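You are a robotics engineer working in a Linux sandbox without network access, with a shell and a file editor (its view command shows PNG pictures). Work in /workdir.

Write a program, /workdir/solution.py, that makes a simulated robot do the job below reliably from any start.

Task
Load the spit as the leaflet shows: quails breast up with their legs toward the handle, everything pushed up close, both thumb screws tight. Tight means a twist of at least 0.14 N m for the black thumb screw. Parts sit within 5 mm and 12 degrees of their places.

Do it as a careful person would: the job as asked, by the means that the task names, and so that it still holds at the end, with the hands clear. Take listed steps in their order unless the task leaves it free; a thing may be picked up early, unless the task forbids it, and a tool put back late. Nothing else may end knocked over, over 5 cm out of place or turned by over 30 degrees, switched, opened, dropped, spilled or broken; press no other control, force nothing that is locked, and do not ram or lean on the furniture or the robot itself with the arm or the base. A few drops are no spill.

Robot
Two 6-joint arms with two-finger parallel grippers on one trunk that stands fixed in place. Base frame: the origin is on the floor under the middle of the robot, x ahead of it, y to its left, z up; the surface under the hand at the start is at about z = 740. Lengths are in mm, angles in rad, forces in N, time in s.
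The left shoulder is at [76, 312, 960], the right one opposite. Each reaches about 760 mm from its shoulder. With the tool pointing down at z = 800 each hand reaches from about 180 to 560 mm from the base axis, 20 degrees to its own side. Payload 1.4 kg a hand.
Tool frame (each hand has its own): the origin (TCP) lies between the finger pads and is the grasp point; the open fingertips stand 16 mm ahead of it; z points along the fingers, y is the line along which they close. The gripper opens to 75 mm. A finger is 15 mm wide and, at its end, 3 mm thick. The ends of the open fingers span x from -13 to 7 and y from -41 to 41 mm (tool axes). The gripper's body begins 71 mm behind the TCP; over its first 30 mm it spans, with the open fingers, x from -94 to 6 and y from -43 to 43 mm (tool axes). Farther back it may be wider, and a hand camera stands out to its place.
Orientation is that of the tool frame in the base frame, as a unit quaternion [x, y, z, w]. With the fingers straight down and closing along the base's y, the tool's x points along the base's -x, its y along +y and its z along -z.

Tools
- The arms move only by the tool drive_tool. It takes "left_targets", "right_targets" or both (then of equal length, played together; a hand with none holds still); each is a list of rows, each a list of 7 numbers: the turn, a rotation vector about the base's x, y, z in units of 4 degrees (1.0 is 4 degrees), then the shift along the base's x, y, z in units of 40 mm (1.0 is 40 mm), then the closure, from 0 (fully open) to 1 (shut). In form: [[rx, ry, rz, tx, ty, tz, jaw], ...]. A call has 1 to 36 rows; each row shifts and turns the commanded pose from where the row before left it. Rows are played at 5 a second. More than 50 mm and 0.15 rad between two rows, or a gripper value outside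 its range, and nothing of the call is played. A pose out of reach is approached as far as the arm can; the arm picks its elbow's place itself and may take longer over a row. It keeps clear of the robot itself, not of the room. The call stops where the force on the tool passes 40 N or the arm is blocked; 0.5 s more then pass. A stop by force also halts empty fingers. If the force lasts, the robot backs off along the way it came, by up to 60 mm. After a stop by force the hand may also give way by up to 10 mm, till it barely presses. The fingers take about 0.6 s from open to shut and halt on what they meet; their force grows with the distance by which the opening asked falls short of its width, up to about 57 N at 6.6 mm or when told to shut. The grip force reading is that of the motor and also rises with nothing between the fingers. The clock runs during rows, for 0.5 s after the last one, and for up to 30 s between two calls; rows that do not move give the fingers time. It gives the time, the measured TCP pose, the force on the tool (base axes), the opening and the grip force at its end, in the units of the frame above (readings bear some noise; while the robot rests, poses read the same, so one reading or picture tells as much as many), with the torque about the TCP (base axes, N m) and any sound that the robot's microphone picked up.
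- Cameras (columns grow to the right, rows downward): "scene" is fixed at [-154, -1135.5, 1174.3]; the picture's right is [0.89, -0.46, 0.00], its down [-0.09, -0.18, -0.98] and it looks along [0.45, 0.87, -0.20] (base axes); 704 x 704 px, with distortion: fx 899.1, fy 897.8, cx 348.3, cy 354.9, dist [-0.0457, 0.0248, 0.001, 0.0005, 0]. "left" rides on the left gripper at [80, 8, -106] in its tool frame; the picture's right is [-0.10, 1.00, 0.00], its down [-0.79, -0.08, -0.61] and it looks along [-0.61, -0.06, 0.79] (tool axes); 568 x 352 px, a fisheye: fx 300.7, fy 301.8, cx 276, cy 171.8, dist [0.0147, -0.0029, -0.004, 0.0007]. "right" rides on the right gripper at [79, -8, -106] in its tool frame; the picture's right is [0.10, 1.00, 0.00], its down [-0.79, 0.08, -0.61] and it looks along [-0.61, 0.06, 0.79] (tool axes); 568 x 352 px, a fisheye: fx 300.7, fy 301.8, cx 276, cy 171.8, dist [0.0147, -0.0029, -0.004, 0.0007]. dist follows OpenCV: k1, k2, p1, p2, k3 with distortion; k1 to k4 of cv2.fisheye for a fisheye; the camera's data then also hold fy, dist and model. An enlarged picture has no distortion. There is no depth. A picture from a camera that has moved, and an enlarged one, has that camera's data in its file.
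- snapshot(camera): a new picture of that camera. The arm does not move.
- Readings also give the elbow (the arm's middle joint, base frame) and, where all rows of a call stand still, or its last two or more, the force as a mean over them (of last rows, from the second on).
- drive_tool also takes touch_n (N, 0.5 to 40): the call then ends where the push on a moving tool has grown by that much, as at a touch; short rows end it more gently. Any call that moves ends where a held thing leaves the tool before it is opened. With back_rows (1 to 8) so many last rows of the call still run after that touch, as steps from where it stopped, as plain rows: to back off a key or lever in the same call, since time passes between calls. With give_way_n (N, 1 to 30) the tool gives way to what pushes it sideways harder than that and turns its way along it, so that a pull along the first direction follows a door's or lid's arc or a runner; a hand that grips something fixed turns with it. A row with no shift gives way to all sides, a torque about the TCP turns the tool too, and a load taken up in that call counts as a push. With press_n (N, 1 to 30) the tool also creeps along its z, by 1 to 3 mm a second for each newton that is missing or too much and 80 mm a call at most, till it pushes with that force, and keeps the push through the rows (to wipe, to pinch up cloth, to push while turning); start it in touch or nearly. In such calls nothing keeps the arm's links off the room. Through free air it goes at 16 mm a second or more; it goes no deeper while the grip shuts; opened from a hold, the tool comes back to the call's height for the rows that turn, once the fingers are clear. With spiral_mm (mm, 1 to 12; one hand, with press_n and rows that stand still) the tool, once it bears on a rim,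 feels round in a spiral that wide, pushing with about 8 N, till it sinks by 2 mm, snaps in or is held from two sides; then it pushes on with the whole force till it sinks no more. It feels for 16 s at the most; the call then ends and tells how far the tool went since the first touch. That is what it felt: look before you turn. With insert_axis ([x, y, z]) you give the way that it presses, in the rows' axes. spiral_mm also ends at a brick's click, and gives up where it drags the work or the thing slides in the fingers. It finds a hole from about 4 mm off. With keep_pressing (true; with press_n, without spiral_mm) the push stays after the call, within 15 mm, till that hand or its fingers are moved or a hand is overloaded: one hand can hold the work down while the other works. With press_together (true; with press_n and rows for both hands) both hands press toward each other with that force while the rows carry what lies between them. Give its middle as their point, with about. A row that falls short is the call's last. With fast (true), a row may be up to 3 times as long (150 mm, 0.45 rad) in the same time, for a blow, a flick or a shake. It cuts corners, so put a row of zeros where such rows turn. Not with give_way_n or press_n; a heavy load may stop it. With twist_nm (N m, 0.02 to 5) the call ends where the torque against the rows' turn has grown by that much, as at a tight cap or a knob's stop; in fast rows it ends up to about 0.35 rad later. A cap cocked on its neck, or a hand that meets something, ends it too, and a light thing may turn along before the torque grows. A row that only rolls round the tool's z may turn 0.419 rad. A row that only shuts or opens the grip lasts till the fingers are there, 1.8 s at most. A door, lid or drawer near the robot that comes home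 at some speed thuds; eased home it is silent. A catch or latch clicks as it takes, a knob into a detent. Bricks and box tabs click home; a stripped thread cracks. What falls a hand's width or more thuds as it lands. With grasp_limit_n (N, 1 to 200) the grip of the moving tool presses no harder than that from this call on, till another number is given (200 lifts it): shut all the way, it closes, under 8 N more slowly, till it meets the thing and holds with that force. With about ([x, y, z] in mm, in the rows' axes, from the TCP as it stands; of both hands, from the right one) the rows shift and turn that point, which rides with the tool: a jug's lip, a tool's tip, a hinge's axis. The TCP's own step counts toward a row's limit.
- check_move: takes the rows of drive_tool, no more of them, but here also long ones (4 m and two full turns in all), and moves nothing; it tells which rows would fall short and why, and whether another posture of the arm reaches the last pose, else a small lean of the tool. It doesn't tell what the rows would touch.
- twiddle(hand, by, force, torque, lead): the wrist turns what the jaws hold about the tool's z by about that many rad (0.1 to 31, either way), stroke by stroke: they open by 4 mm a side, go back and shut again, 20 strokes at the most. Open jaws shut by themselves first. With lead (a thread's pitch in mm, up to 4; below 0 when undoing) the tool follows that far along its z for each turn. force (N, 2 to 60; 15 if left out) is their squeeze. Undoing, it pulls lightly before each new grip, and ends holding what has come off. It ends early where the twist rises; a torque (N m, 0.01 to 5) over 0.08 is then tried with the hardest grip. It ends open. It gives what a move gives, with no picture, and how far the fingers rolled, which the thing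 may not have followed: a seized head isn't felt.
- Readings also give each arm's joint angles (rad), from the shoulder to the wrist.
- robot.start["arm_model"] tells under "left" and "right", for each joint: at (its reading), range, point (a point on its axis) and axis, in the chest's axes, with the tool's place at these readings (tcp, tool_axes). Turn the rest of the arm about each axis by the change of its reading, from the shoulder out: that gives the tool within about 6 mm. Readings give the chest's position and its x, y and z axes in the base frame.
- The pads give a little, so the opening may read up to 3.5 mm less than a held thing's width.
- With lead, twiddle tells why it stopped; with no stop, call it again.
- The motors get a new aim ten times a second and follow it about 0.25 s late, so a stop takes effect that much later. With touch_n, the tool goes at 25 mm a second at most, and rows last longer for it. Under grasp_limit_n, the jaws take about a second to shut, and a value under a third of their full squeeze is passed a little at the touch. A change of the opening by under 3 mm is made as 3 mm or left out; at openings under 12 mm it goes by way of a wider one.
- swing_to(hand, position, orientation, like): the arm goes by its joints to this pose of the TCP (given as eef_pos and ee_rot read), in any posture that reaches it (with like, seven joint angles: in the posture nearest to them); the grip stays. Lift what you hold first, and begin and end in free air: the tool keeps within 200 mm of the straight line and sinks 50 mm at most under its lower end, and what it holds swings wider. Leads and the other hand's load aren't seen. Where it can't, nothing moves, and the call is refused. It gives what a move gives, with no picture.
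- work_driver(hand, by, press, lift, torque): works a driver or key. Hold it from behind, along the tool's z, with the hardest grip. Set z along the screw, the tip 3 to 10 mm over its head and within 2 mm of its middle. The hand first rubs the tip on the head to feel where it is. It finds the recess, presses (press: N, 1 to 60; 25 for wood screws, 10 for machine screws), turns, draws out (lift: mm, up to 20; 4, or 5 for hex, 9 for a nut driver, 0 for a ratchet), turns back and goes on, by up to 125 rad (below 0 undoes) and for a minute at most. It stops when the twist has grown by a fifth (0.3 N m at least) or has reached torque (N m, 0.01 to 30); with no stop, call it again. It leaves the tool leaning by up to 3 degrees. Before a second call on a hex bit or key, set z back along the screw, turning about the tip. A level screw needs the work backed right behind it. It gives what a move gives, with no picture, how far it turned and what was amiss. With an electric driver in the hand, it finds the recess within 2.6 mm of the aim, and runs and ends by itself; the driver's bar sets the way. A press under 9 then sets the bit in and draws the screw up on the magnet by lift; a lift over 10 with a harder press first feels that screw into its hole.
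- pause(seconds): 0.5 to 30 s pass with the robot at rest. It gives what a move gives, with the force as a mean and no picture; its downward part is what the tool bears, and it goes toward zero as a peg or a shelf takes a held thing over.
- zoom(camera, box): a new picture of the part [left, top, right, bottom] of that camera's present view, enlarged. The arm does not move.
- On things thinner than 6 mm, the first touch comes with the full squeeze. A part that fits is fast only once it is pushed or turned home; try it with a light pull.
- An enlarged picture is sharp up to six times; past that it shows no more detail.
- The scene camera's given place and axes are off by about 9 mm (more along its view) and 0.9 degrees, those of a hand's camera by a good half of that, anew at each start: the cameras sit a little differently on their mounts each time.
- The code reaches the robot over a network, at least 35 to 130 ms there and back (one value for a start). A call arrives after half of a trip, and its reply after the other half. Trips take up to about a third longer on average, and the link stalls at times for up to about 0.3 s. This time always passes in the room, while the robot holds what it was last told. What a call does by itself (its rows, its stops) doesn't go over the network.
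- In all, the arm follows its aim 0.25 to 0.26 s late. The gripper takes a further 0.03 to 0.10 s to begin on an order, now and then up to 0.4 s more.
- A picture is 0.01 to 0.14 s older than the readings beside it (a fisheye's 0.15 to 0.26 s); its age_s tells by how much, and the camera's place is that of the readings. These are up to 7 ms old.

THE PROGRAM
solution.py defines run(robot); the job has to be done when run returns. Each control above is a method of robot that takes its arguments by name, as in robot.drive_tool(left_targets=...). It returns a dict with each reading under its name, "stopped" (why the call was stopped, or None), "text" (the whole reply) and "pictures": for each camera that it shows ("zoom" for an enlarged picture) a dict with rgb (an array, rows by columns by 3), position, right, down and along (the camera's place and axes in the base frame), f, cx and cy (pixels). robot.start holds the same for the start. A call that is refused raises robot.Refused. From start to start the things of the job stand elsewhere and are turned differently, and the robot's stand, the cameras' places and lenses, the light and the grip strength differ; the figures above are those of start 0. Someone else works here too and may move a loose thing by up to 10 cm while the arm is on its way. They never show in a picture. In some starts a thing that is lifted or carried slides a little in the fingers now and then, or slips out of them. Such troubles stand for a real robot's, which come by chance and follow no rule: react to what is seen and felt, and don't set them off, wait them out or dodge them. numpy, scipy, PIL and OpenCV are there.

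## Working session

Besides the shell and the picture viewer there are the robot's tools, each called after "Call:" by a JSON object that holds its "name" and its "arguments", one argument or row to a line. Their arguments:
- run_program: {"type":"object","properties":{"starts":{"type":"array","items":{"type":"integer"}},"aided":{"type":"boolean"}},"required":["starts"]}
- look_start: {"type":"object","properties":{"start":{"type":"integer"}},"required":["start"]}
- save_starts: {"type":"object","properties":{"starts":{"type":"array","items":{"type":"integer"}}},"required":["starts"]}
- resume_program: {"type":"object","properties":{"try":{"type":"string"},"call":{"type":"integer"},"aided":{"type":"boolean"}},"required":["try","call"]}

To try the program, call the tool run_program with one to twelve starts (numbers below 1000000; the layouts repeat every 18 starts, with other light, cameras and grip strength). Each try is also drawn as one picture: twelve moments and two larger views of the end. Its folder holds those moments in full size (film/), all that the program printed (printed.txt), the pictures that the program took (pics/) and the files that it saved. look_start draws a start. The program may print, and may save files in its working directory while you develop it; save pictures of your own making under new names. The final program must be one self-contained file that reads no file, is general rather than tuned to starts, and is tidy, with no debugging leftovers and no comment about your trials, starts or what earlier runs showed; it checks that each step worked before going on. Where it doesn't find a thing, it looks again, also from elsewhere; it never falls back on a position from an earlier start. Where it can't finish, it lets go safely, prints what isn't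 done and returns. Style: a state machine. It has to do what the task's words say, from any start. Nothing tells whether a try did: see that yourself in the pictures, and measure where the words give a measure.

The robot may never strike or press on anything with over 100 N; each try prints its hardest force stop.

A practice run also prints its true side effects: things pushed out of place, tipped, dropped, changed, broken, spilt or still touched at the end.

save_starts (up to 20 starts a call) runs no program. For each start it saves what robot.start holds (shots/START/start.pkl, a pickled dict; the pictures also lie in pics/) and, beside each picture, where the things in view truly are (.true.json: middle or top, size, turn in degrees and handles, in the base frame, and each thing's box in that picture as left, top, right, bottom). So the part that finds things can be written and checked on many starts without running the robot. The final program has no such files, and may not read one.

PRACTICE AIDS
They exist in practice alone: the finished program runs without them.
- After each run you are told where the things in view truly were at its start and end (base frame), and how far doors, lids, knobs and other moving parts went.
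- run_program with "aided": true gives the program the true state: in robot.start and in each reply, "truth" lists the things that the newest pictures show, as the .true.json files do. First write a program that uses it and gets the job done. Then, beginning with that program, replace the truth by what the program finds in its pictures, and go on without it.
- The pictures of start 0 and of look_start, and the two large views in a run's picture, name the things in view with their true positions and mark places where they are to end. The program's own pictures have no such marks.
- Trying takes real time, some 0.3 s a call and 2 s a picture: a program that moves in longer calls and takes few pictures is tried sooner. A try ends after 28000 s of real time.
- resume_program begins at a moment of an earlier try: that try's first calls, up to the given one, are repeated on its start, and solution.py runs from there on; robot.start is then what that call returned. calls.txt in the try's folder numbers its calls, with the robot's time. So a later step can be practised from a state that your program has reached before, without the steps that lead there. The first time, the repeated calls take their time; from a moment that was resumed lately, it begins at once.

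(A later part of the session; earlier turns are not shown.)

```bash
cd /workdir && ./S 054 63 450 560 200; sed -n 230,245p runs/054_start63/calls.txt | cut -c1-250; sed -n 436,445p runs/054_start63/calls.txt | cut -c1-250; cat t53.py; cat src/f_world.py
```

```text
 450 TROUBLE Trouble the fingers did not get hold of the double fork ['clear', 'transfer', 'lift', 'take', 'failure']
 450 STATE recover bearing
 464   observe double fork 0.75 [574.4 13.2 750.5] y41.2 r[0.1 -0.1 2.2] d[1.1 0.8 -0.8] TRUE [578, 12, 751] y-138 t0
 465 STATE clear bearing
 471   observe double fork 0.60 [572.7 13.2 752.8] y41.6 r[-0.8 0.5 0.4] d[-1.3 1.0 1.9] TRUE [578, 12, 751] y-138 t0
 471   transfer left c4.9 [2.4 -4.1 18.5] x[-28.7 43.6 -23.6] z[-0.8 -27.6 -50.2] to [400.0 -130.0 751.0] x[57.3 0.0 0.0] z[0.0 0.0 57.3] 0.0s
 475   last_look double fork 0.68 [575.4 13.7 752.0] y41.5 r[0.2 -0.5 -0.1] d[2.2 -1.0 0.3] TRUE [578, 12, 751] y-138 t0
 480   took left double fork 13.4 [2.4 -4.1 18.5] x[-28.7 43.6 -23.6] z[-0.8 -27.6 -50.2]
 488   slide left 4.5/9.0 r[-0.4 -0.1 0.1] d[0.9 -2.2 0.0] 13.2
 488   let_go double fork [271.8 -134.6 -68.1] x[-0.1 57.3 0.1] z[-0.5 -0.1 57.3]
 498   observe double fork 0.24 [399.4 -140.3 750.4] y15.0 r[-0.4 -0.1 14.9] d[-1.5 -8.1 -0.6] TRUE [401, -137, 751] y-153 t0
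 499 STATE clear bearing
 499 STATE fetch bearing
 508   observe bearing 0.81 [360.2 67.8 756.3] y-93.9 r[-2.4 0.3 0.8] d[-1.2 0.9 1.9] TRUE [363, 66, 755] y86 t0
 513   last_look bearing 0.88 [360.6 66.3 755.8] y-95.8 r[-0.0 -0.6 -1.9] d[1.2 0.1 0.3] TRUE [363, 66, 755] y86 t0
 520   took right bearing 23.8 [0.0 -13.9 19.2] x[0.0 -49.1 -29.5] z[0.0 29.5 -49.1]
 523   check_hold bearing 0.32 [358.7 61.7 773.8] y-95.7 r[-0.2 0.7 0.2] d[-0.2 0.2 -0.5] TRUE [360, 63, 773] y84 t2
 523   check_hold bearing 0.78 [360.7 63.5 772.9] y-96.3 r[-22.6 0.4 -0.4] d[-2.3 -4.2 -4.9] TRUE [360, 63, 773] y84 t2
 524 STATE mount bearing
 528   check_hold bearing 0.85 [529.7 -327.1 815.9] y-89.7 r[0.2 -0.1 0.2] d[0.1 -1.0 0.5] TRUE [532, -328, 817] y90 t1
 538   slide right 23.2/32.0 r[-1.1 -0.3 -0.6] d[1.5 -0.6 0.3] 23.8
 543   slide right 26.7/17.0 r[1.7 -0.4 2.1] d[1.8 -1.5 -1.1] 23.8
 544   slide right 17.2/17.0 r[0.1 -0.4 0.1] d[2.1 0.0 -0.7] 23.8
 544 STATE advance bearing
 549   slide right 313.0/312.0 r[0.5 -0.1 -0.1] d[1.2 0.0 -0.7] 23.8
 549   let_go bearing [99.7 1.2 -0.7] x[57.3 -0.1 -0.5] z[0.5 -0.1 57.3]
 552 STATE push bearing
 552   best_reach right [18.7 -15.9 17.3] x[-0.0 -45.3 -35.1] z[-12.5 34.3 -44.2] from 108 to 3 goal 3 0.1s
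230 421.6 s drive_tool
231 422.7 s pause
232 422.8 s zoom
233 432.8 s drive_tool
234 439.0 s drive_tool
235 439.8 s swing_to
236 443.3 s drive_tool
237 444.4 s pause
238 444.4 s zoom
239 445.8 s drive_tool
240 446.8 s drive_tool
241 448.6 s drive_tool
242 449.6 s drive_tool
243 450.9 s drive_tool
244 452.9 s drive_tool
245 460.2 s drive_tool
436 776.1 s zoom
437 785.8 s drive_tool
438 793.7 s drive_tool
439 795.1 s drive_tool
440 796.0 s swing_to
441 799.0 s drive_tool
442 800.1 s pause
443 800.2 s zoom
444 801.5 s drive_tool
445 802.5 s drive_tool
from dev import *
run,a,b=sys.argv[1],int(sys.argv[2]),int(sys.argv[3])
J=jobs(run); j=J[max(c for c in J if c<=a)][0]
print('rod',show(j.rod.T))
for l in open(f'runs/{run}/lag.txt'):
    w=l.split(); c=int(w[0])
    if a<=c<=b:
        x=np.array(w[5:-2],float).reshape(-1,6); arm=j.arms[0 if w[1]=='1' else 1]
        T=arm.tool_at(x[5]); G=arm.tool_at(x[4])
        print(c,w[4],w[-2:],'tip',apply(T,(0,0,16)),'z',T[:3,2]*57.3,'y',T[:3,1]*57.3,'goal',apply(G,(0,0,16)),'low %.0f'%min(p.low[2] for p in hand_at(T,0)),'rodgap %.1f'%min(p.gap(j.rod,50.) for p in hand_at(T,0)))

# ---------------------------------------------------------------------------
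# The room as far as it is known, and moves that keep clear of it
# ---------------------------------------------------------------------------
class Thing:
    def __init__(self, name, shape, T):
        self.name, self.shape = name, shape
        self.put(T)

    def put(self, T):
        self.T = T
        corners = apply(T, self.shape.corners)
        self.low, self.high = corners.min(0), corners.max(0)

    @property
    def place(self):
        return self.T[:3, 3]

    def hides(self, points, eye, grow=-0.3):
        into = inverse(self.T)
        return self.shape.hides(apply(into, points), apply(into, eye), grow)

    def gap(self, other, enough):
        if (self.low > other.high + enough).any() or (other.low > self.high + enough).any():
            return enough
        T = inverse(self.T) @ other.T
        return min(self.shape.clearance(apply(T, other.shape.hull), enough),
                   other.shape.clearance(apply(inverse(T), self.shape.hull), enough))


def hand_at(T, opening):
    return [Thing("finger", FINGERS[side], T @ pose(None, EY * side * opening / 2)) for side in (1, -1)] + [
        Thing("palm", PALM, T)]


PARKED = np.array([-0.95, -0.1, 1.85, 1.3, 1.57, -0.5])
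READY = np.array([-0.1, -0.05, 1.75, 1.2, 1.57, 0.0])
ROOMY, TABLE = 14.0, 740.0


class World:
    def __init__(self):
        self.things = [Thing("robot", ROBOT_BASE, np.eye(4))]
        self.border, self.bad_poses = None, []

    def failure(self, tool, text):
        """Notes a pose of the tool that has led to a trouble, and returns that trouble."""
        self.bad_poses.append(tool)
        return Trouble(text)

    def failures_near(self, tool):
        return sum(norm(tool[:3, 3] - T[:3, 3]) < 14 and (tool * T)[:3, :3].sum() > 2.9 for T in self.bad_poses)

    def beside(self, arm):
        """The world with an arm's hand in it, for the other arm to move in."""
        world = copy.copy(self)
        world.things = self.things + hand_at(arm.tool, arm.width) + [Thing("wrist", WRIST, arm.tool)]
        return world

    def named(self, *names):
        return [thing for thing in self.things if thing.name in names]

    def margin(self, point):
        """How far inside the table's border a point lies."""
        return cv2.pointPolygonTest(self.border, (float(point[0]), float(point[1])), True)

    def gap(self, pieces, skip=(), enough=ROOMY):
        """The least distance from the pieces to the things that are not skipped."""
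        least = enough
        for thing in self.things:
            if thing not in skip:
                for piece in pieces:
                    least = min(least, piece.gap(thing, max(least, 0.0)))
        return least

    def arm_gap(self, arm, q, enough=ROOMY, opening=None):
        """The room round a hand and its load; height above the table counts for less, as things may be moved on it."""
        T = arm.tool_at(q)
        pieces = hand_at(T, arm.width if opening is None else opening)
        if arm.held:
            pieces.append(Thing(arm.held.name, arm.held.shape, T @ inverse(arm.grasp)))
        return self.gap(pieces, (arm.held,), min(enough, 0.35 * (min(piece.low[2] for piece in pieces) - TABLE)))

    def escape(self, arm, q):
        """Postures, a small step apart, that lead from q out to where there is room."""
        start, first = arm.tool_at(q), self.arm_gap(arm, q)
        out = unit(unit((shoulder(arm.side) - start[:3, 3]) * [1, 1, 0]) + EZ - 2 * start[:3, 2])
        sizes = np.repeat([0.08, 9.0], 3)
        moves = np.r_[np.diag(sizes), -np.diag(sizes), [np.r_[0, 0, 0, 9 * way] for way in (out, -start[:3, 2])]]
        queue, seen, best = [(0.0, 0, np.zeros(6), [q], first)], set(), (first, [q])
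        for _ in range(120):
            if not queue or best[0] >= ROOMY:
                break
            _, _, offset, way, gap = heapq.heappop(queue)
            best = max(best, (gap, way), key=lambda entry: entry[0])
            for move in offset + moves if gap < ROOMY else ():
                cell = tuple(np.rint(1.5 * move / sizes))
                q = None if cell in seen else arm.reach(pose(turn(move[:3]) @ start[:3, :3], start[:3, 3] + move[3:]), 0.03)
                seen.add(cell)
                room = -np.inf if q is None else self.arm_gap(arm, q)
                if room > min(first, 3.0) - 1.5:
                    heapq.heappush(queue, (0.1 * len(way) - room - 0.07 * move[3:] @ out, len(seen), move, way + [q], room))
        return best[1]

    def stopovers(self, arm, ends, count):
        """Postures by way of which an arm may go between two ends, each after its penalty."""
        chance = np.random.default_rng(0)
        yield 0, READY
        for q in ends:
            T = arm.tool_at(q)
            inward = unit((shoulder(arm.side) - T[:3, 3]) * [1, 1, 0])
            for shift in (-50 * T[:3, 2], 50 * EZ + 15 * inward, 120 * EZ + 50 * inward, 30 * EZ + 90 * inward, 70 * inward):
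                yield 0, arm.reach(shifted(T, shift))
            for _ in range(count):
                shift = chance.normal(40 * (EZ + inward), 50)
                yield 250, arm.reach(pose(turn(chance.normal(0, 0.25, 3)) @ T[:3, :3], T[:3, 3] + shift))
                yield 250, arm.reach(arm.tool_at(chance.normal(q - [0, 0.15, 0, 0, 0, 0], [0.06, 0.06, 0.06, 0.12, 0.12, 0.12])))

    def connect(self, arm, ends, count):
        """A chain of postures between two ends, with room to spare from each to the next; None if none is found."""
        stops = [(0, q) for q in ends] + [stop for stop in self.stopovers(arm, ends, count) if stop[1] is not None]
        penalties, stops = (np.array(column) for column in zip(*stops))
        lengths = norm((stops[:, None] - stops) * [500, 500, 400, 250, 200, 110])

        @functools.cache
        def room(a, b):
            least = ROOMY
            for share in sorted(np.linspace(0, 1, int(lengths[a, b] / 20) + 2), key=lambda share: share * 5.1 % 1):
                least = self.arm_gap(arm, stops[a] + (stops[b] - stops[a]) * share, least) if least > 0.5 * most - 1 else least
            return least

        most = min(self.arm_gap(arm, q) for q in ends)
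        for needed in (most - 2, 0.5 * most - 1):
            costs = lengths + 60 + penalties
            for _ in range(600):
                towards, way = dijkstra(costs.T, indices=1, return_predecessors=True)[1], [0]
                if towards[0] < 0:
                    break
                while way[-1] != 1:
                    way.append(towards[way[-1]])
                blocked = next((leg for leg in zip(way, way[1:]) if room(*sorted(leg)) <= needed), None)
                if not blocked:
                    return list(stops[way])
                costs[blocked] = costs[blocked[::-1]] = np.inf
                costs[:, [stop for stop in blocked if room(stop, stop) <= needed]] = np.inf
        return None

    def route(self, arm, goal):
        """Joint postures, one for each row, that lead to the goal."""
        out, back = self.escape(arm, arm.q), self.escape(arm, goal)
        stops = self.connect(arm, (out[-1], back[-1]), 10) or self.connect(arm, (out[-1], back[-1]), 45)
        if not stops:
            raise Trouble("no clear way for the %s arm" % arm.name)
        return out[1:] + [q for a, b in zip(stops, stops[1:]) for q in arm.joint_path(b, start=a)] + back[-2::-1]

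    def travel(self, arm, goal):
        for _ in range(3):
            arm.keep_in_step()
            arm.follow(self.route(arm, goal))
            if arm.in_step and np.abs(arm.q - goal).max() < 0.04:
                return
            arm.in_step = False
        raise Trouble("the %s arm does not get to where it is sent" % arm.name)

    def hidden(self, point, eye, target):
        near = point + 22 * unit(eye - point)
        return any(thing.hides(near[None], eye, 3)[0] for thing in self.things if thing not in target)

    def screen(self, views, point, radius, target=()):
        """Tells the views which things may hide part of what lies round a point."""
        for view in views:
            line = np.linspace(point, view.eye, 12)
            view.screens = [thing for thing in self.things if thing not in target and
                            ((line > thing.low - radius) & (line < thing.high + radius)).all(1).any()]
        return views

    def viewpoint(self, arm, point, target=(), unlike=(), distance=190.0, wish=None):
        """A posture in which the hand's camera sees a point: about along wish, or else not along the lines in unlike."""
        options = []
        for roll, tilt, toward in itertools.product(np.arange(-2.4, 2.5, 0.4), (0.0, 0.3, 0.6, 0.9), np.arange(8) * np.pi / 4):
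            R = turn(tilt * np.array([np.cos(toward), np.sin(toward), 0])) @ turn(roll * EZ) @ np.diag([-1.0, 1, -1])
            line = R @ arm.mount[:3, :3] @ unit([0, -0.27, 1])
            if wish is None:
                cost = 6 * max([line @ other - 0.7 for other in unlike] + [0]) + 4 * max(line[2] + 0.75, 0)
            else:
                cost = 3 * norm(line - wish)
            for far in (1.0, 1.35, 1.8) if cost < 2.5 and (tilt or not toward) else ():
                eye = point - line * distance * far
                q = arm.reach(pose(R, eye - R @ arm.mount[:3, 3]), 0.1)
                if q is not None:
                    options.append((cost + 0.25 * norm(q - arm.q) + 1.2 * far, q, eye))
        for _, q, eye in sorted(options, key=lambda option: option[0]):
            if self.arm_gap(arm, q, 20) >= 20 and not self.hidden(point, eye, target):
                return q
        raise Trouble("the %s hand finds no place to look from" % arm.name)
```

```bash
cd /workdir && cat src/h_plans.py src/i_hands.py
```

```text
# ---------------------------------------------------------------------------
# Choosing grips
# ---------------------------------------------------------------------------
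Mount = collections.namedtuple("Mount", "arm grip flip")
Mount.__doc__ = """A grip in the part's frame with which an arm can put it on the spit, turned by flip."""
Lay = collections.namedtuple("Lay", "cost rest T")
Lay.__doc__ = """A pose above the origin from which a part, when it is let go, tips into a rest."""
Take = collections.namedtuple("Take", "cost arm grip lays")
Take.__doc__ = """A grip for moving a part on the table, and the lays that it allows."""
Drag = collections.namedtuple("Drag", "cost arm tool shift")
Drag.__doc__ = """A pose of the shut fingers on top of a part, and the shift by which they draw it along the table."""


def grip_cost(world, arm, T, option, skip):
    """How awkward a grip on a thing at T is; infinite if it cannot be done."""
    tool = T @ option.T
    q = arm.reach(tool, 0.08)
    if q is None or tool[2, 2] > -0.33 or arm.reach(backed(tool, APPROACH), 0.08) is None:
        return np.inf
    opening = min(option.width + option.spare, FULL_OPENING)
    pieces = hand_at(tool, opening)
    low = min(piece.low[2] for piece in pieces) - TABLE
    pieces += [finger for width in np.arange(option.width, -1, -28) for finger in hand_at(tool, width)[:2]]
    gap = world.gap(pieces + hand_at(tool, 0)[:1], skip, 10.0) if low > 1.8 else low
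    for distance in (APPROACH, APPROACH / 2):
        gap = world.gap(hand_at(backed(tool, distance), opening), skip, gap) if gap > 2.0 else gap
    if gap <= 2.0:
        return np.inf
    return (option.cost + 0.15 * norm(q - READY) + 0.2 * (10 - gap) + 0.1 * max(6 - low, 0)
            + 1.5 * max(0.9 - q[2] + ELBOW_BEND, 0) + 2 * world.failures_near(tool))


def best_mount(world, thing, T, mounts):
    """The cheapest of the mounts by which the thing can be taken at T, after its cost."""
    options = [(grip_cost(world, mount.arm, T, mount.grip, (thing,)), mount) for mount in mounts]
    return min(options, key=lambda option: option[0], default=(np.inf, None))


def ways_to_lay(name, rests):
    kind = kind_of(name)
    angles = {"handle": (0.2,), "bearing": (0.2, 0.38), "quail": (0.3, 0.55)}.get(name, (0.25, 0.45))
    axes = {"handle": [EX], "bearing": [EY], "quail": [EX]}.get(name, [EX, EY])
    tips = [np.zeros(3)] + [way * angle * axis for way in (1, -1) for angle in angles for axis in axes]
    lays = []
    for rest, alike, tip in itertools.product(rests, kind.alike, tips):
        T = turned(rest @ alike, tip, rest[:3, 3])
        rise = np.subtract(*(apply(level, kind.shape.corners)[:, 2].min() for level in (rest, T)))
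        lays.append(Lay(1.5 * norm(tip), rest, shifted(T, rise * EZ)))
    return lays


def tilt_cost(tilt):
    return np.where(tilt < 1.22, 0.3 * tilt + 0.5 * tilt ** 2, np.inf)


@functools.cache
def hand_corners(opening):
    return np.concatenate([apply(piece.T, piece.shape.corners) for piece in hand_at(np.eye(4), opening)])


def lean_costs(heights, tool, opening, room):
    """How awkwardly a hand at a pose in a part's frame leans, for each row that gives heights above the table."""
    low = (apply(tool, hand_corners(round(opening))) @ heights[:, :3].T + heights[:, 3]).min(0)
    return np.where(low > room, tilt_cost(np.arccos(np.clip(-heights[:, :3] @ tool[:3, 2], -1, 1))), np.inf)


def fitted_grips(thing, hold, R, cost, spare=11.0):
    """Yields the grips with the tool's axes R whose pads both bear on the hold, the deepest first."""
    middle = apply(thing.T, hold.middle)
    x, y, z = ((apply(thing.T, thing.shape.points) - middle) @ R).T
    own = np.abs(y) < hold.width / 2 + 8
    for depth in (4,) if thing.name == "handle" else (9, 6.5, 4, 2, 0, -2, -4, -6):
        back, thick = (np.interp(depth - z, (0, 27, 49, 60), values) for values in ((-7, -34, -67, -96), (3, 8, 15, 21)))
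        swept = (z < depth + 1.5) & (x < 6.5) & (x > back - 2)
        borne = y[own & (z < depth - 2.5) & (x < 3.5) & (x > back + 1)]
        if not len(borne) or min(borne.max(), -borne.min()) < (0.46 * hold.width - 0.4 if hold.round else 0.4 * hold.width):
            return
        width, centre = np.ptp(y[swept & own]), (y[swept & own].max() + y[swept & own].min()) / 2
        tool = pose(R, middle + R @ (-2, centre, depth - 16))
        if width < min(FULL_OPENING - spare, hold.width + 4 if hold.round else np.inf) \
                and (np.abs(y - centre) - thick > (width + spare) / 2 + 2)[swept & ~own].all() \
                and apply(tool, hand_corners(round(width + spare)))[:, 2].min() > TABLE + 2.5:
            shallow = 0.06 * max(4 - depth, 0) + 0.2 * max(1 - depth, 0) * (thing.name == "screw")
            yield Grip(inverse(thing.T) @ tool, width, cost + shallow, spare, max(width - hold.width, 0))


def downward_directions(*flatter):
    for tilt in np.r_[np.arange(8) * 0.17, flatter]:
        count = max(1, int(np.sin(tilt) * 30))
        for azimuth in np.arange(count) * 2 * np.pi / count:
            yield np.array([np.sin(tilt) * np.cos(azimuth), np.sin(tilt) * np.sin(azimuth), -np.cos(tilt)])


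def ways_to_take(world, arms, thing, rests):
    """Yields grips for moving a part, good ones first, with which it can be laid in one of the rests."""
    lays, options, spins = ways_to_lay(thing.name, rests), [], np.arange(24)[:, None] * np.pi / 12
    heights, tipping = np.array([lay.T[2] for lay in lays]), np.array([lay.cost for lay in lays])
    into, now = inverse(thing.T), thing.T[2:3] - (0, 0, 0, TABLE)
    for hold, z in itertools.product(kind_of(thing.name).holds, downward_directions()):
        axis = thing.T[:3, :3] @ hold.axis
        across = unit(np.cross(z, axis + 1e-3 * EY))
        closings = across * np.cos(spins) + np.cross(z, across) * np.sin(spins)
        askew = (np.arcsin if hold.round else np.arccos)(np.minimum(np.abs(closings @ axis), 1))
        for k in np.flatnonzero(askew < (0.45 if hold.round or thing.name == "quail" else 0.8)):
            tool = pose(np.c_[np.cross(closings[k], z), closings[k], z], apply(thing.T, hold.middle) - 16 * z)
            leans = lean_costs(np.r_[now, heights], into @ tool, hold.width + 11, -3.0)
            lean = max(leans[0], (leans[1:] + tipping).min())
            options.append((hold.cost + 2.5 * askew[k] + 0.5 * abs(closings[k, 2]) + lean, hold, tool))
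    for cost, hold, tool in sorted((option for option in options if np.isfinite(option[0])), key=lambda option: option[0]):
        able = [arm for arm in arms if arm.reach(tool, 0.06) is not None]
        for option in fitted_grips(thing, hold, tool[:3, :3], cost) if able else ():
            costs = lean_costs(heights, option.T, option.width + option.spare, 2.5) + tipping
            fitting = [lays[k] for k in np.argsort(costs)[:4] if np.isfinite(costs[k])]
            if fitting:
                takes = [Take(grip_cost(world, arm, thing.T, option, (thing,)), arm, option, fitting) for arm in able]
                yield from (take for take in takes if np.isfinite(take.cost))
                break


def best_takes(world, arms, thing, rests):
    return sorted(itertools.islice(ways_to_take(world, arms, thing, rests), 24), key=lambda take: take.cost)[:8]


def takes_in_the_open(arms, thing):
    """The best grips for righting a toppled part if it lay on a bare table, turned this way or that."""
    poses = [pose(turn(yaw * EZ) @ thing.T[:3, :3], (420, 100, thing.place[2])) for yaw in np.arange(3) * 2.1]
    return [take for T in poses for take in best_takes(World(), arms, Thing(thing.name, thing.shape, T), next_rests(thing))[:2]]


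def ways_to_drag(world, arms, thing, shifts, outward):
    """Yields ways to drag a part along the table by the first of the shifts that can be done."""
    points, options = apply(thing.T, thing.shape.points), []
    tips = np.array([(x, y, 16) for x in (-5, 6.5) for y in (-3, 3)])
    offsets = np.outer((0, -20, 20, -38, 38), thing.T[:3, 0]) if thing.name == "handle" else np.outer((0, 6), outward)
    for spot in thing.place + offsets if shifts else ():
        spot[2] = points[norm((points - spot)[:, :2]) < 12, 2].max(initial=spot[2])
        for z, spin in itertools.product(downward_directions(1.27, 1.35), np.arange(20) * np.pi / 10):
            R = turn(spin * z) @ axes_from(EY, z)
            ends = tips @ R.T
            edge = np.r_[ends.mean(0)[:2] - 5 * z[:2], ends[:, 2].min()]
            cost = 0.05 * norm((spot - thing.place)[:2]) + 0.5 * z @ outward + 0.5 * (1 + z[2])
            options.append((cost, pose(R, spot - edge)))
    for cost, tool in sorted(options, key=lambda option: option[0]):
        able = [arm for arm in arms if arm.reach(tool, 0.12) is not None]
        if not able or min(piece.low[2] for piece in hand_at(tool, 0)) < TABLE + 8:
            continue
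        gap = world.gap(hand_at(shifted(tool, 7 * EZ), 0) + hand_at(shifted(tool, -5 * EZ), 0), (thing,), 8.0)
        for shift in shifts if gap > 3 else ():
            able_too = [arm for arm in able if arm.reach(shifted(tool, shift), 0.1) is not None]
            if able_too and all(world.gap(hand_at(shifted(tool, share * shift), 0) +
                                          [Thing("", thing.shape, shifted(thing.T, share * shift))], (thing,), 4.0) > 3
                                for share in np.linspace(1, 0, int(norm(shift) / 10), endpoint=False)):
                yield Drag(cost + 0.3 * (8 - gap) - 0.04 * shift @ outward + 2 * world.failures_near(tool),
                           able_too[0], tool, shift)
                break


def best_drag(world, arms, thing, shifts, outward):
    shifts = [shift for shift in shifts if world.margin(thing.place + shift) > min(norm(shift), 70)]
    drags = itertools.islice(ways_to_drag(world, arms, thing, shifts, outward), 20)
    return min(drags, key=lambda drag: drag.cost, default=None)


def rolling_shifts(thing, outward, least):
    """Shifts that roll a handle onto its next side and go outward by at least so many mm."""
    shift = 22 * unit(np.cross(EZ, thing.T[:3, 0]))
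    return sorted((way for way in (shift, -shift) if way @ outward > least), key=lambda way: -way @ outward)


def outward_shifts(thing, outward, least):
    """Shifts that take a part outward by at least so many mm; long ones, for a part that would roll, along its axis."""
    ways = [turn(angle * EZ) @ outward for angle in (0, 0.4, -0.4, 0.8, -0.8, 1.2, -1.2, 1.5, -1.5)]
    shifts = [length * way for way in ways for length in (90, 60, 35)
              if length * way @ outward > least and (not can_roll(thing) or abs(way @ thing.T[:3, 0]) > 0.75)]
    return shifts + (rolling_shifts(thing, outward, least) if thing.name == "handle" else [])


def lies_on_wrong_side(thing, mounts):
    """Whether a handle lies so that the table is in the way of all the mounts."""
    heights = settled(thing.name, thing.T)[2:3] - (0, 0, 0, TABLE)
    return thing.name == "handle" and bool(mounts) and \
        all(np.isinf(lean_costs(heights, mount.grip.T, mount.grip.width + mount.grip.spare, 1.8)[0]) for mount in mounts)


def free_places(world, thing, rest, near):
    """Yields level poses at which a part lies free on the table, first those near a point and not before a far part."""
    far = [other.place[:2] for other in world.named(*PARTS)
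           if other is not thing and other.place[0] > 550 and other.low[2] < TABLE + 15]
    for x, y in sorted(itertools.product(range(260, 631, 35), range(-515, 516, 35)),
                       key=lambda spot: norm(spot - near) + 150 * any(norm(spot - place) < 150 for place in far)):
        for yaw in np.arange(12) * np.pi / 6 if world.margin((x, y)) > 55 else ():
            place = pose(turn(yaw * EZ), (x, y, TABLE))
            if world.gap([Thing("", thing.shape, place @ rest)], (thing,), 20.0) >= 20:
                yield place


def plan_transfer(world, later, takes, thing, mounts):
    """One of the takes, and a pose to let go at, from which the thing comes to lie where a mount can take it.

    later is the world as it will be by then."""
    best, least = (np.inf, None, None), min(take.cost + take.grip.cost for take in takes)
    handy = np.array([400, 150 * np.mean([mount.arm.side for mount in mounts])])
    for count, place in enumerate(free_places(later, thing, takes[0].lays[0].rest, handy)):
        if best[0] < least + 2 + 0.004 * count:
            break
        afterwards = {}
        for take, lay in ((take, lay) for take in takes for lay in take.lays):
            if id(lay.rest) not in afterwards:
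                afterwards[id(lay.rest)] = min(best_mount(later, thing, place @ lay.rest, mounts)[0], 8.0)
            cost = afterwards[id(lay.rest)] + take.cost + lay.cost
            if cost + take.grip.cost < best[0]:
                cost += grip_cost(world, take.arm, place @ lay.T, take.grip, (thing,))
                best = min(best, (cost, take, place @ lay.T), key=lambda entry: entry[0])
    if best[1] is None:
        raise Trouble("there is no place to lay the %s" % thing.name)
    return best[1:]


# ---------------------------------------------------------------------------
# Handling parts
# ---------------------------------------------------------------------------
class Hands:
    """Taking, checking and putting down parts. upset: the kinds of part that may lie any way up."""

    def __init__(self, robot):
        self.arms = left, right = Arm(robot, "left", 1), Arm(robot, "right", -1)
        left.partner, right.partner = right, left
        self.world = World()
        self.upset = {"screw"}

    def use(self, arm, opening=None):
        """Gets the other arm out of the way and sets the fingers, at a place where they have room for it."""
        if norm(arm.partner.q - PARKED) > 0.2:
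            self.world.beside(arm).travel(arm.partner, PARKED)
        if opening is not None and abs(opening - arm.opening) > 1:
            if any(self.world.arm_gap(arm, arm.q, 2.0, width) < 2 for width in np.linspace(arm.width, opening, 4)[1:]):
                self.world.travel(arm, READY)
            arm.set_fingers(opening, grasp_limit_n=20)

    def nearest_arm(self, point):
        return self.arms[0 if point[1] > 0 else 1]

    def go(self, arm, tool):
        q = arm.reach(tool, 0.04)
        if q is None:
            raise Trouble("the %s arm does not reach where it has to go" % arm.name)
        self.world.travel(arm, q)

    def close_views(self, point, size, count, target=(), arm=None, wishes=None):
        """Enlarged views of a point from several sides."""
        arm, views = arm or self.nearest_arm(point), []
        self.use(arm, FULL_OPENING)
        for wish in wishes or [None] * count:
            lines = [unit(point - view.eye) for view in views]
            self.world.travel(arm, self.world.viewpoint(arm, point, target, lines, wish=wish))
            views.append(arm.zoom(point, size))
        return views

    def views_of(self, thing, count):
        views = self.close_views(thing.place, view_size(thing), count, [thing])
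        return self.world.screen(views, thing.place, view_size(thing) / 2, [thing])

    def observe(self, thing, count=2):
        """Measures a part that lies on the table."""
        name, views, toppled = thing.name, self.views_of(thing, count), is_toppled(thing)
        T, found = locate_lying(name, swung(thing.T, EZ, (0, -0.12, 0.12, -0.25, 0.25)), grid([12, 12, 6]), views, toppled)
        if found < kind_of(name).sure + 0.1:
            found, T = max((found, T), fit_at_spot(name, np.r_[thing.place[:2], TABLE], views, True),
                           key=lambda result: result[0])
        if name == "quail" or (name == "handle" and wrong_way_round(T, views)):
            other = locate_lying(name, swung(T @ HALF_TURN, EZ, (0, -0.12, 0.12)), grid([16, 16, 4]), views, toppled)
            T, found = other if name == "handle" or other[1] > found + 0.06 else (T, found)
        if found < kind_of(name).sure:
            raise Missing("the %s is not where it was" % name)
        error = T[2, 3] - settled(name, T)[2, 3]
        sight = np.mean([unit(T[:3, 3] - view.eye) for view in views], 0)  # A false height comes of a false distance.
        thing.put(shifted(T, 0.6 * error * sight / max(-sight[2], 0.5) * (abs(error) < 8 and name not in ("quail", "screw"))))
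        if can_roll(thing):
            self.check_bore(thing, views)

    def check_bore(self, thing, views):
        """The outside of a handle or a bearing does not tell how its square bore lies; a look into its end does."""
        fits = bore_fits(thing, views)
        if np.max(fits, initial=0) < 0.5:
            with contextlib.suppress(Trouble):
                mouth = max(mouths_of(thing), key=lambda T: T[0, 0])
                fits += bore_fits(thing, self.close_views(mouth[:3, 3], 70, 1, [thing], wishes=[unit(mouth[:3, 0] - 0.7 * EZ)]))
        if sum(other - same for same, other in fits) > 0.2:
            thing.put(thing.T @ rolled(np.pi / 4))

    def last_look(self, arm, thing):
        """The pose of a part as seen by the hand that is about to touch it, if that hand can see it."""
        view, = self.world.screen([arm.zoom(thing.place, view_size(thing))], thing.place, 50, [thing])
        whole, _ = thing.shape.outline(apply(inverse(thing.T), view.eye))
        if len(edges_in_view(thing.shape, thing.T, view)[0]) < 0.2 * len(whole):
            return thing.T
        sight = unit(thing.place - view.eye)
        level = unit(np.cross(sight, EZ))
        other = np.cross(level, sight) * [2.2, 2.2, 1]  # The part's height is known better than its place.
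        shifts = grid([7, 7, 0], 1.0) @ [level, other / (other @ np.cross(level, sight)), sight]
        T, found = locate(thing.name, swung(thing.T, EZ, (0, -0.08, 0.08)), shifts, [view], (0.03, 0.03, 0.05, 1.5, 1.5, 1.2))
        if found < 0.85 * kind_of(thing.name).sure:
            self.world.bad_poses.append(backed(arm.tool, -APPROACH))
            raise Missing("the %s is not where it was" % thing.name)
        return T

    def take(self, arm, thing, option, look=True):
        """Shuts the fingers on a part, after a last look at it from close by."""
        self.use(arm, min(option.width + option.spare, FULL_OPENING))
        self.go(arm, backed(thing.T @ option.T, APPROACH))
        T = self.last_look(arm, thing) if look else thing.T
        goal = T @ option.T
        arm.glide(backed(goal, 12))
        arm.settle(backed(goal, 12), 1.8, 2, [goal[:3, 2]])
        arm.glide(goal, 5)
        if arm.settle(goal, 1.2, 3) > 3 and arm.settle(goal, 2.0, 3) > 4:
            raise self.world.failure(goal, "the fingers do not get round the %s" % thing.name)
        grasp, slack = inverse(T) @ arm.tool, 10.5 if thing.name == "quail" else 2.5
        arm.set_fingers(0, grasp_limit_n=kind_of(thing.name).squeeze)
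        if not -slack - option.give < arm.width - option.width < slack:
            raise self.world.failure(goal, "the fingers did not get hold of the %s" % thing.name)
        arm.held, arm.grasp, arm.held_width, arm.taken_at = thing, grasp, arm.width, None

    def lift(self, arm, thing, option):
        """Takes a part and raises it, or draws it out where there is no room above."""
        self.take(arm, thing, option)
        back = -APPROACH * arm.tool[:3, 2]

        def room(shift):
            pieces = [piece for share in (0.5, 1) for piece in hand_at(shifted(arm.tool, share * shift), arm.width)]
            return self.world.gap(pieces + [Thing("", thing.shape, shifted(arm.held_pose, shift))], (thing,), 4.0)

        arm.taken_at = arm.tool, max((24 * EZ, 14 * EZ + back / 2, back), key=room)
        arm.withdraw(arm.taken_at[1])

    def drag(self, arm, thing, tool, shift):
        """Draws a part along the table under the tips of the shut fingers."""
        tips, push = apply(tool, 16 * EZ), np.r_[0, 0, 0, -3 * EZ]
        self.use(arm, 0)
        self.go(arm, shifted(tool, 6 * EZ))
        above = shifted(tool, apply(self.last_look(arm, thing) @ inverse(thing.T), tips) - tips + 6 * EZ)
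        if arm.settle(above, 1.5, 4) > 5:
            raise self.world.failure(tool, "the fingers do not get over the %s" % thing.name)
        if arm.slide(above, -EZ, 14.5, 2.0, 5) > 13:
            raise self.world.failure(tool, "the fingers do not touch the %s" % thing.name)
        start = arm.tool
        arm.follow([arm.q], load=push)
        arm.glide(shifted(start, shift), 8, load=push)
        thing.put(dragged(thing, difference(arm.tool, start)[3:] * [1, 1, 0]))
        arm.follow([arm.q], load=np.zeros(6))
        arm.withdraw(10 * EZ)

    def view_of_hold(self, arm, centre=(0, 0, 0)):
        """An enlarged view of the held part, round a point in its frame."""
        thing, place = arm.held, apply(arm.held_pose, centre)
        return self.world.screen([arm.zoom(place, view_size(thing) + 25)], place, 50, [thing, *self.world.named("rod")])[0]

    def check_hold(self, arm, centre=(0, 0, 0)):
        """Measures how the held part sits in the fingers; returns the view."""
        view, name = self.view_of_hold(arm, centre), arm.held.name
        tool, soft, sure = arm.tool, name == "quail", kind_of(name).sure
        tips, spread = apply(tool, (0, 0, 8)), (0.05, 0.06, 0.08, 3, 3, 3) if soft else (0.05, 0.05, 0.05, 1.5, 1.5, 1.5)

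        def slipped(slides, pitches, yaws, shifts):
            guesses = [shifted(T, slide * tool[:3, 2]) for pitched in swung(arm.held_pose, tool[:3, 1], pitches, tips)
                       for T in swung(pitched, tool[:3, 2], yaws, tips) for slide in slides]
            return locate(name, guesses, shifts @ tool[:3, :3].T, [view], spread)

        if soft:
            little = (0, 5), (0,), (0, -0.1, 0.1, -0.2, 0.2), grid([5, 6, 0], 1.0)
            much = (2, 10, 18), (0, -0.15, 0.15, -0.3, 0.3), (0, -0.15, 0.15), grid([12, 5, 0], 1.5)
        else:
            little, much = ((0,), (0,), (0,), grid([2, 0, 2], 1.0)), ((0,), np.arange(-4, 5) * 0.1, (0,), grid([9, 3, 6], 1.5))
        T, found = slipped(*little)
        if found < sure + 0.11:
            wider = slipped(*much)
            T, found = wider if wider[1] > found + 0.07 else (T, found)
        if found < (1.1 if soft else 0.6) * sure:
            raise Trouble("the %s does not sit in the fingers as it should" % name)
        nearer = 0.03 * soft * (view.eye - T[:3, 3])  # From close by a quail looks a little smaller than its model.
        arm.grasp = inverse(shifted(T, nearer)) @ tool
        return view

    def let_go(self, arm, spare):
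        """Opens the fingers, at first only so far that the part settles between them, and draws the hand back."""
        thing, width = arm.held, arm.width
        arm.relax()
        thing.put(arm.held_pose)
        arm.held = None
        if spare > 10:
            arm.set_fingers(width + 4.5)
        arm.set_fingers(min(width + spare, FULL_OPENING))
        arm.withdraw(-35 * arm.tool[:3, 2])

    def put_down(self, arm, tool, way_out=22 * EZ, doubt=0.0):
        """Brings the hand to about a pose, against way_out, until its load touches the table; then lets go."""
        thing, out = arm.held, unit(way_out)
        tool = shifted(tool, max(TABLE - 3 - apply(tool @ inverse(arm.grasp), thing.shape.corners)[:, 2].min(), 0) * EZ)
        self.go(arm, shifted(tool, way_out))
        start = shifted(tool, (7 + doubt) * out)
        arm.glide(start)
        arm.settle(start, 2.0, 1)
        arm.slide(start, -out, 9 + doubt, 1.0, 5)
        self.let_go(arm, 10)
        thing.put(settled(thing.name, thing.T))
```

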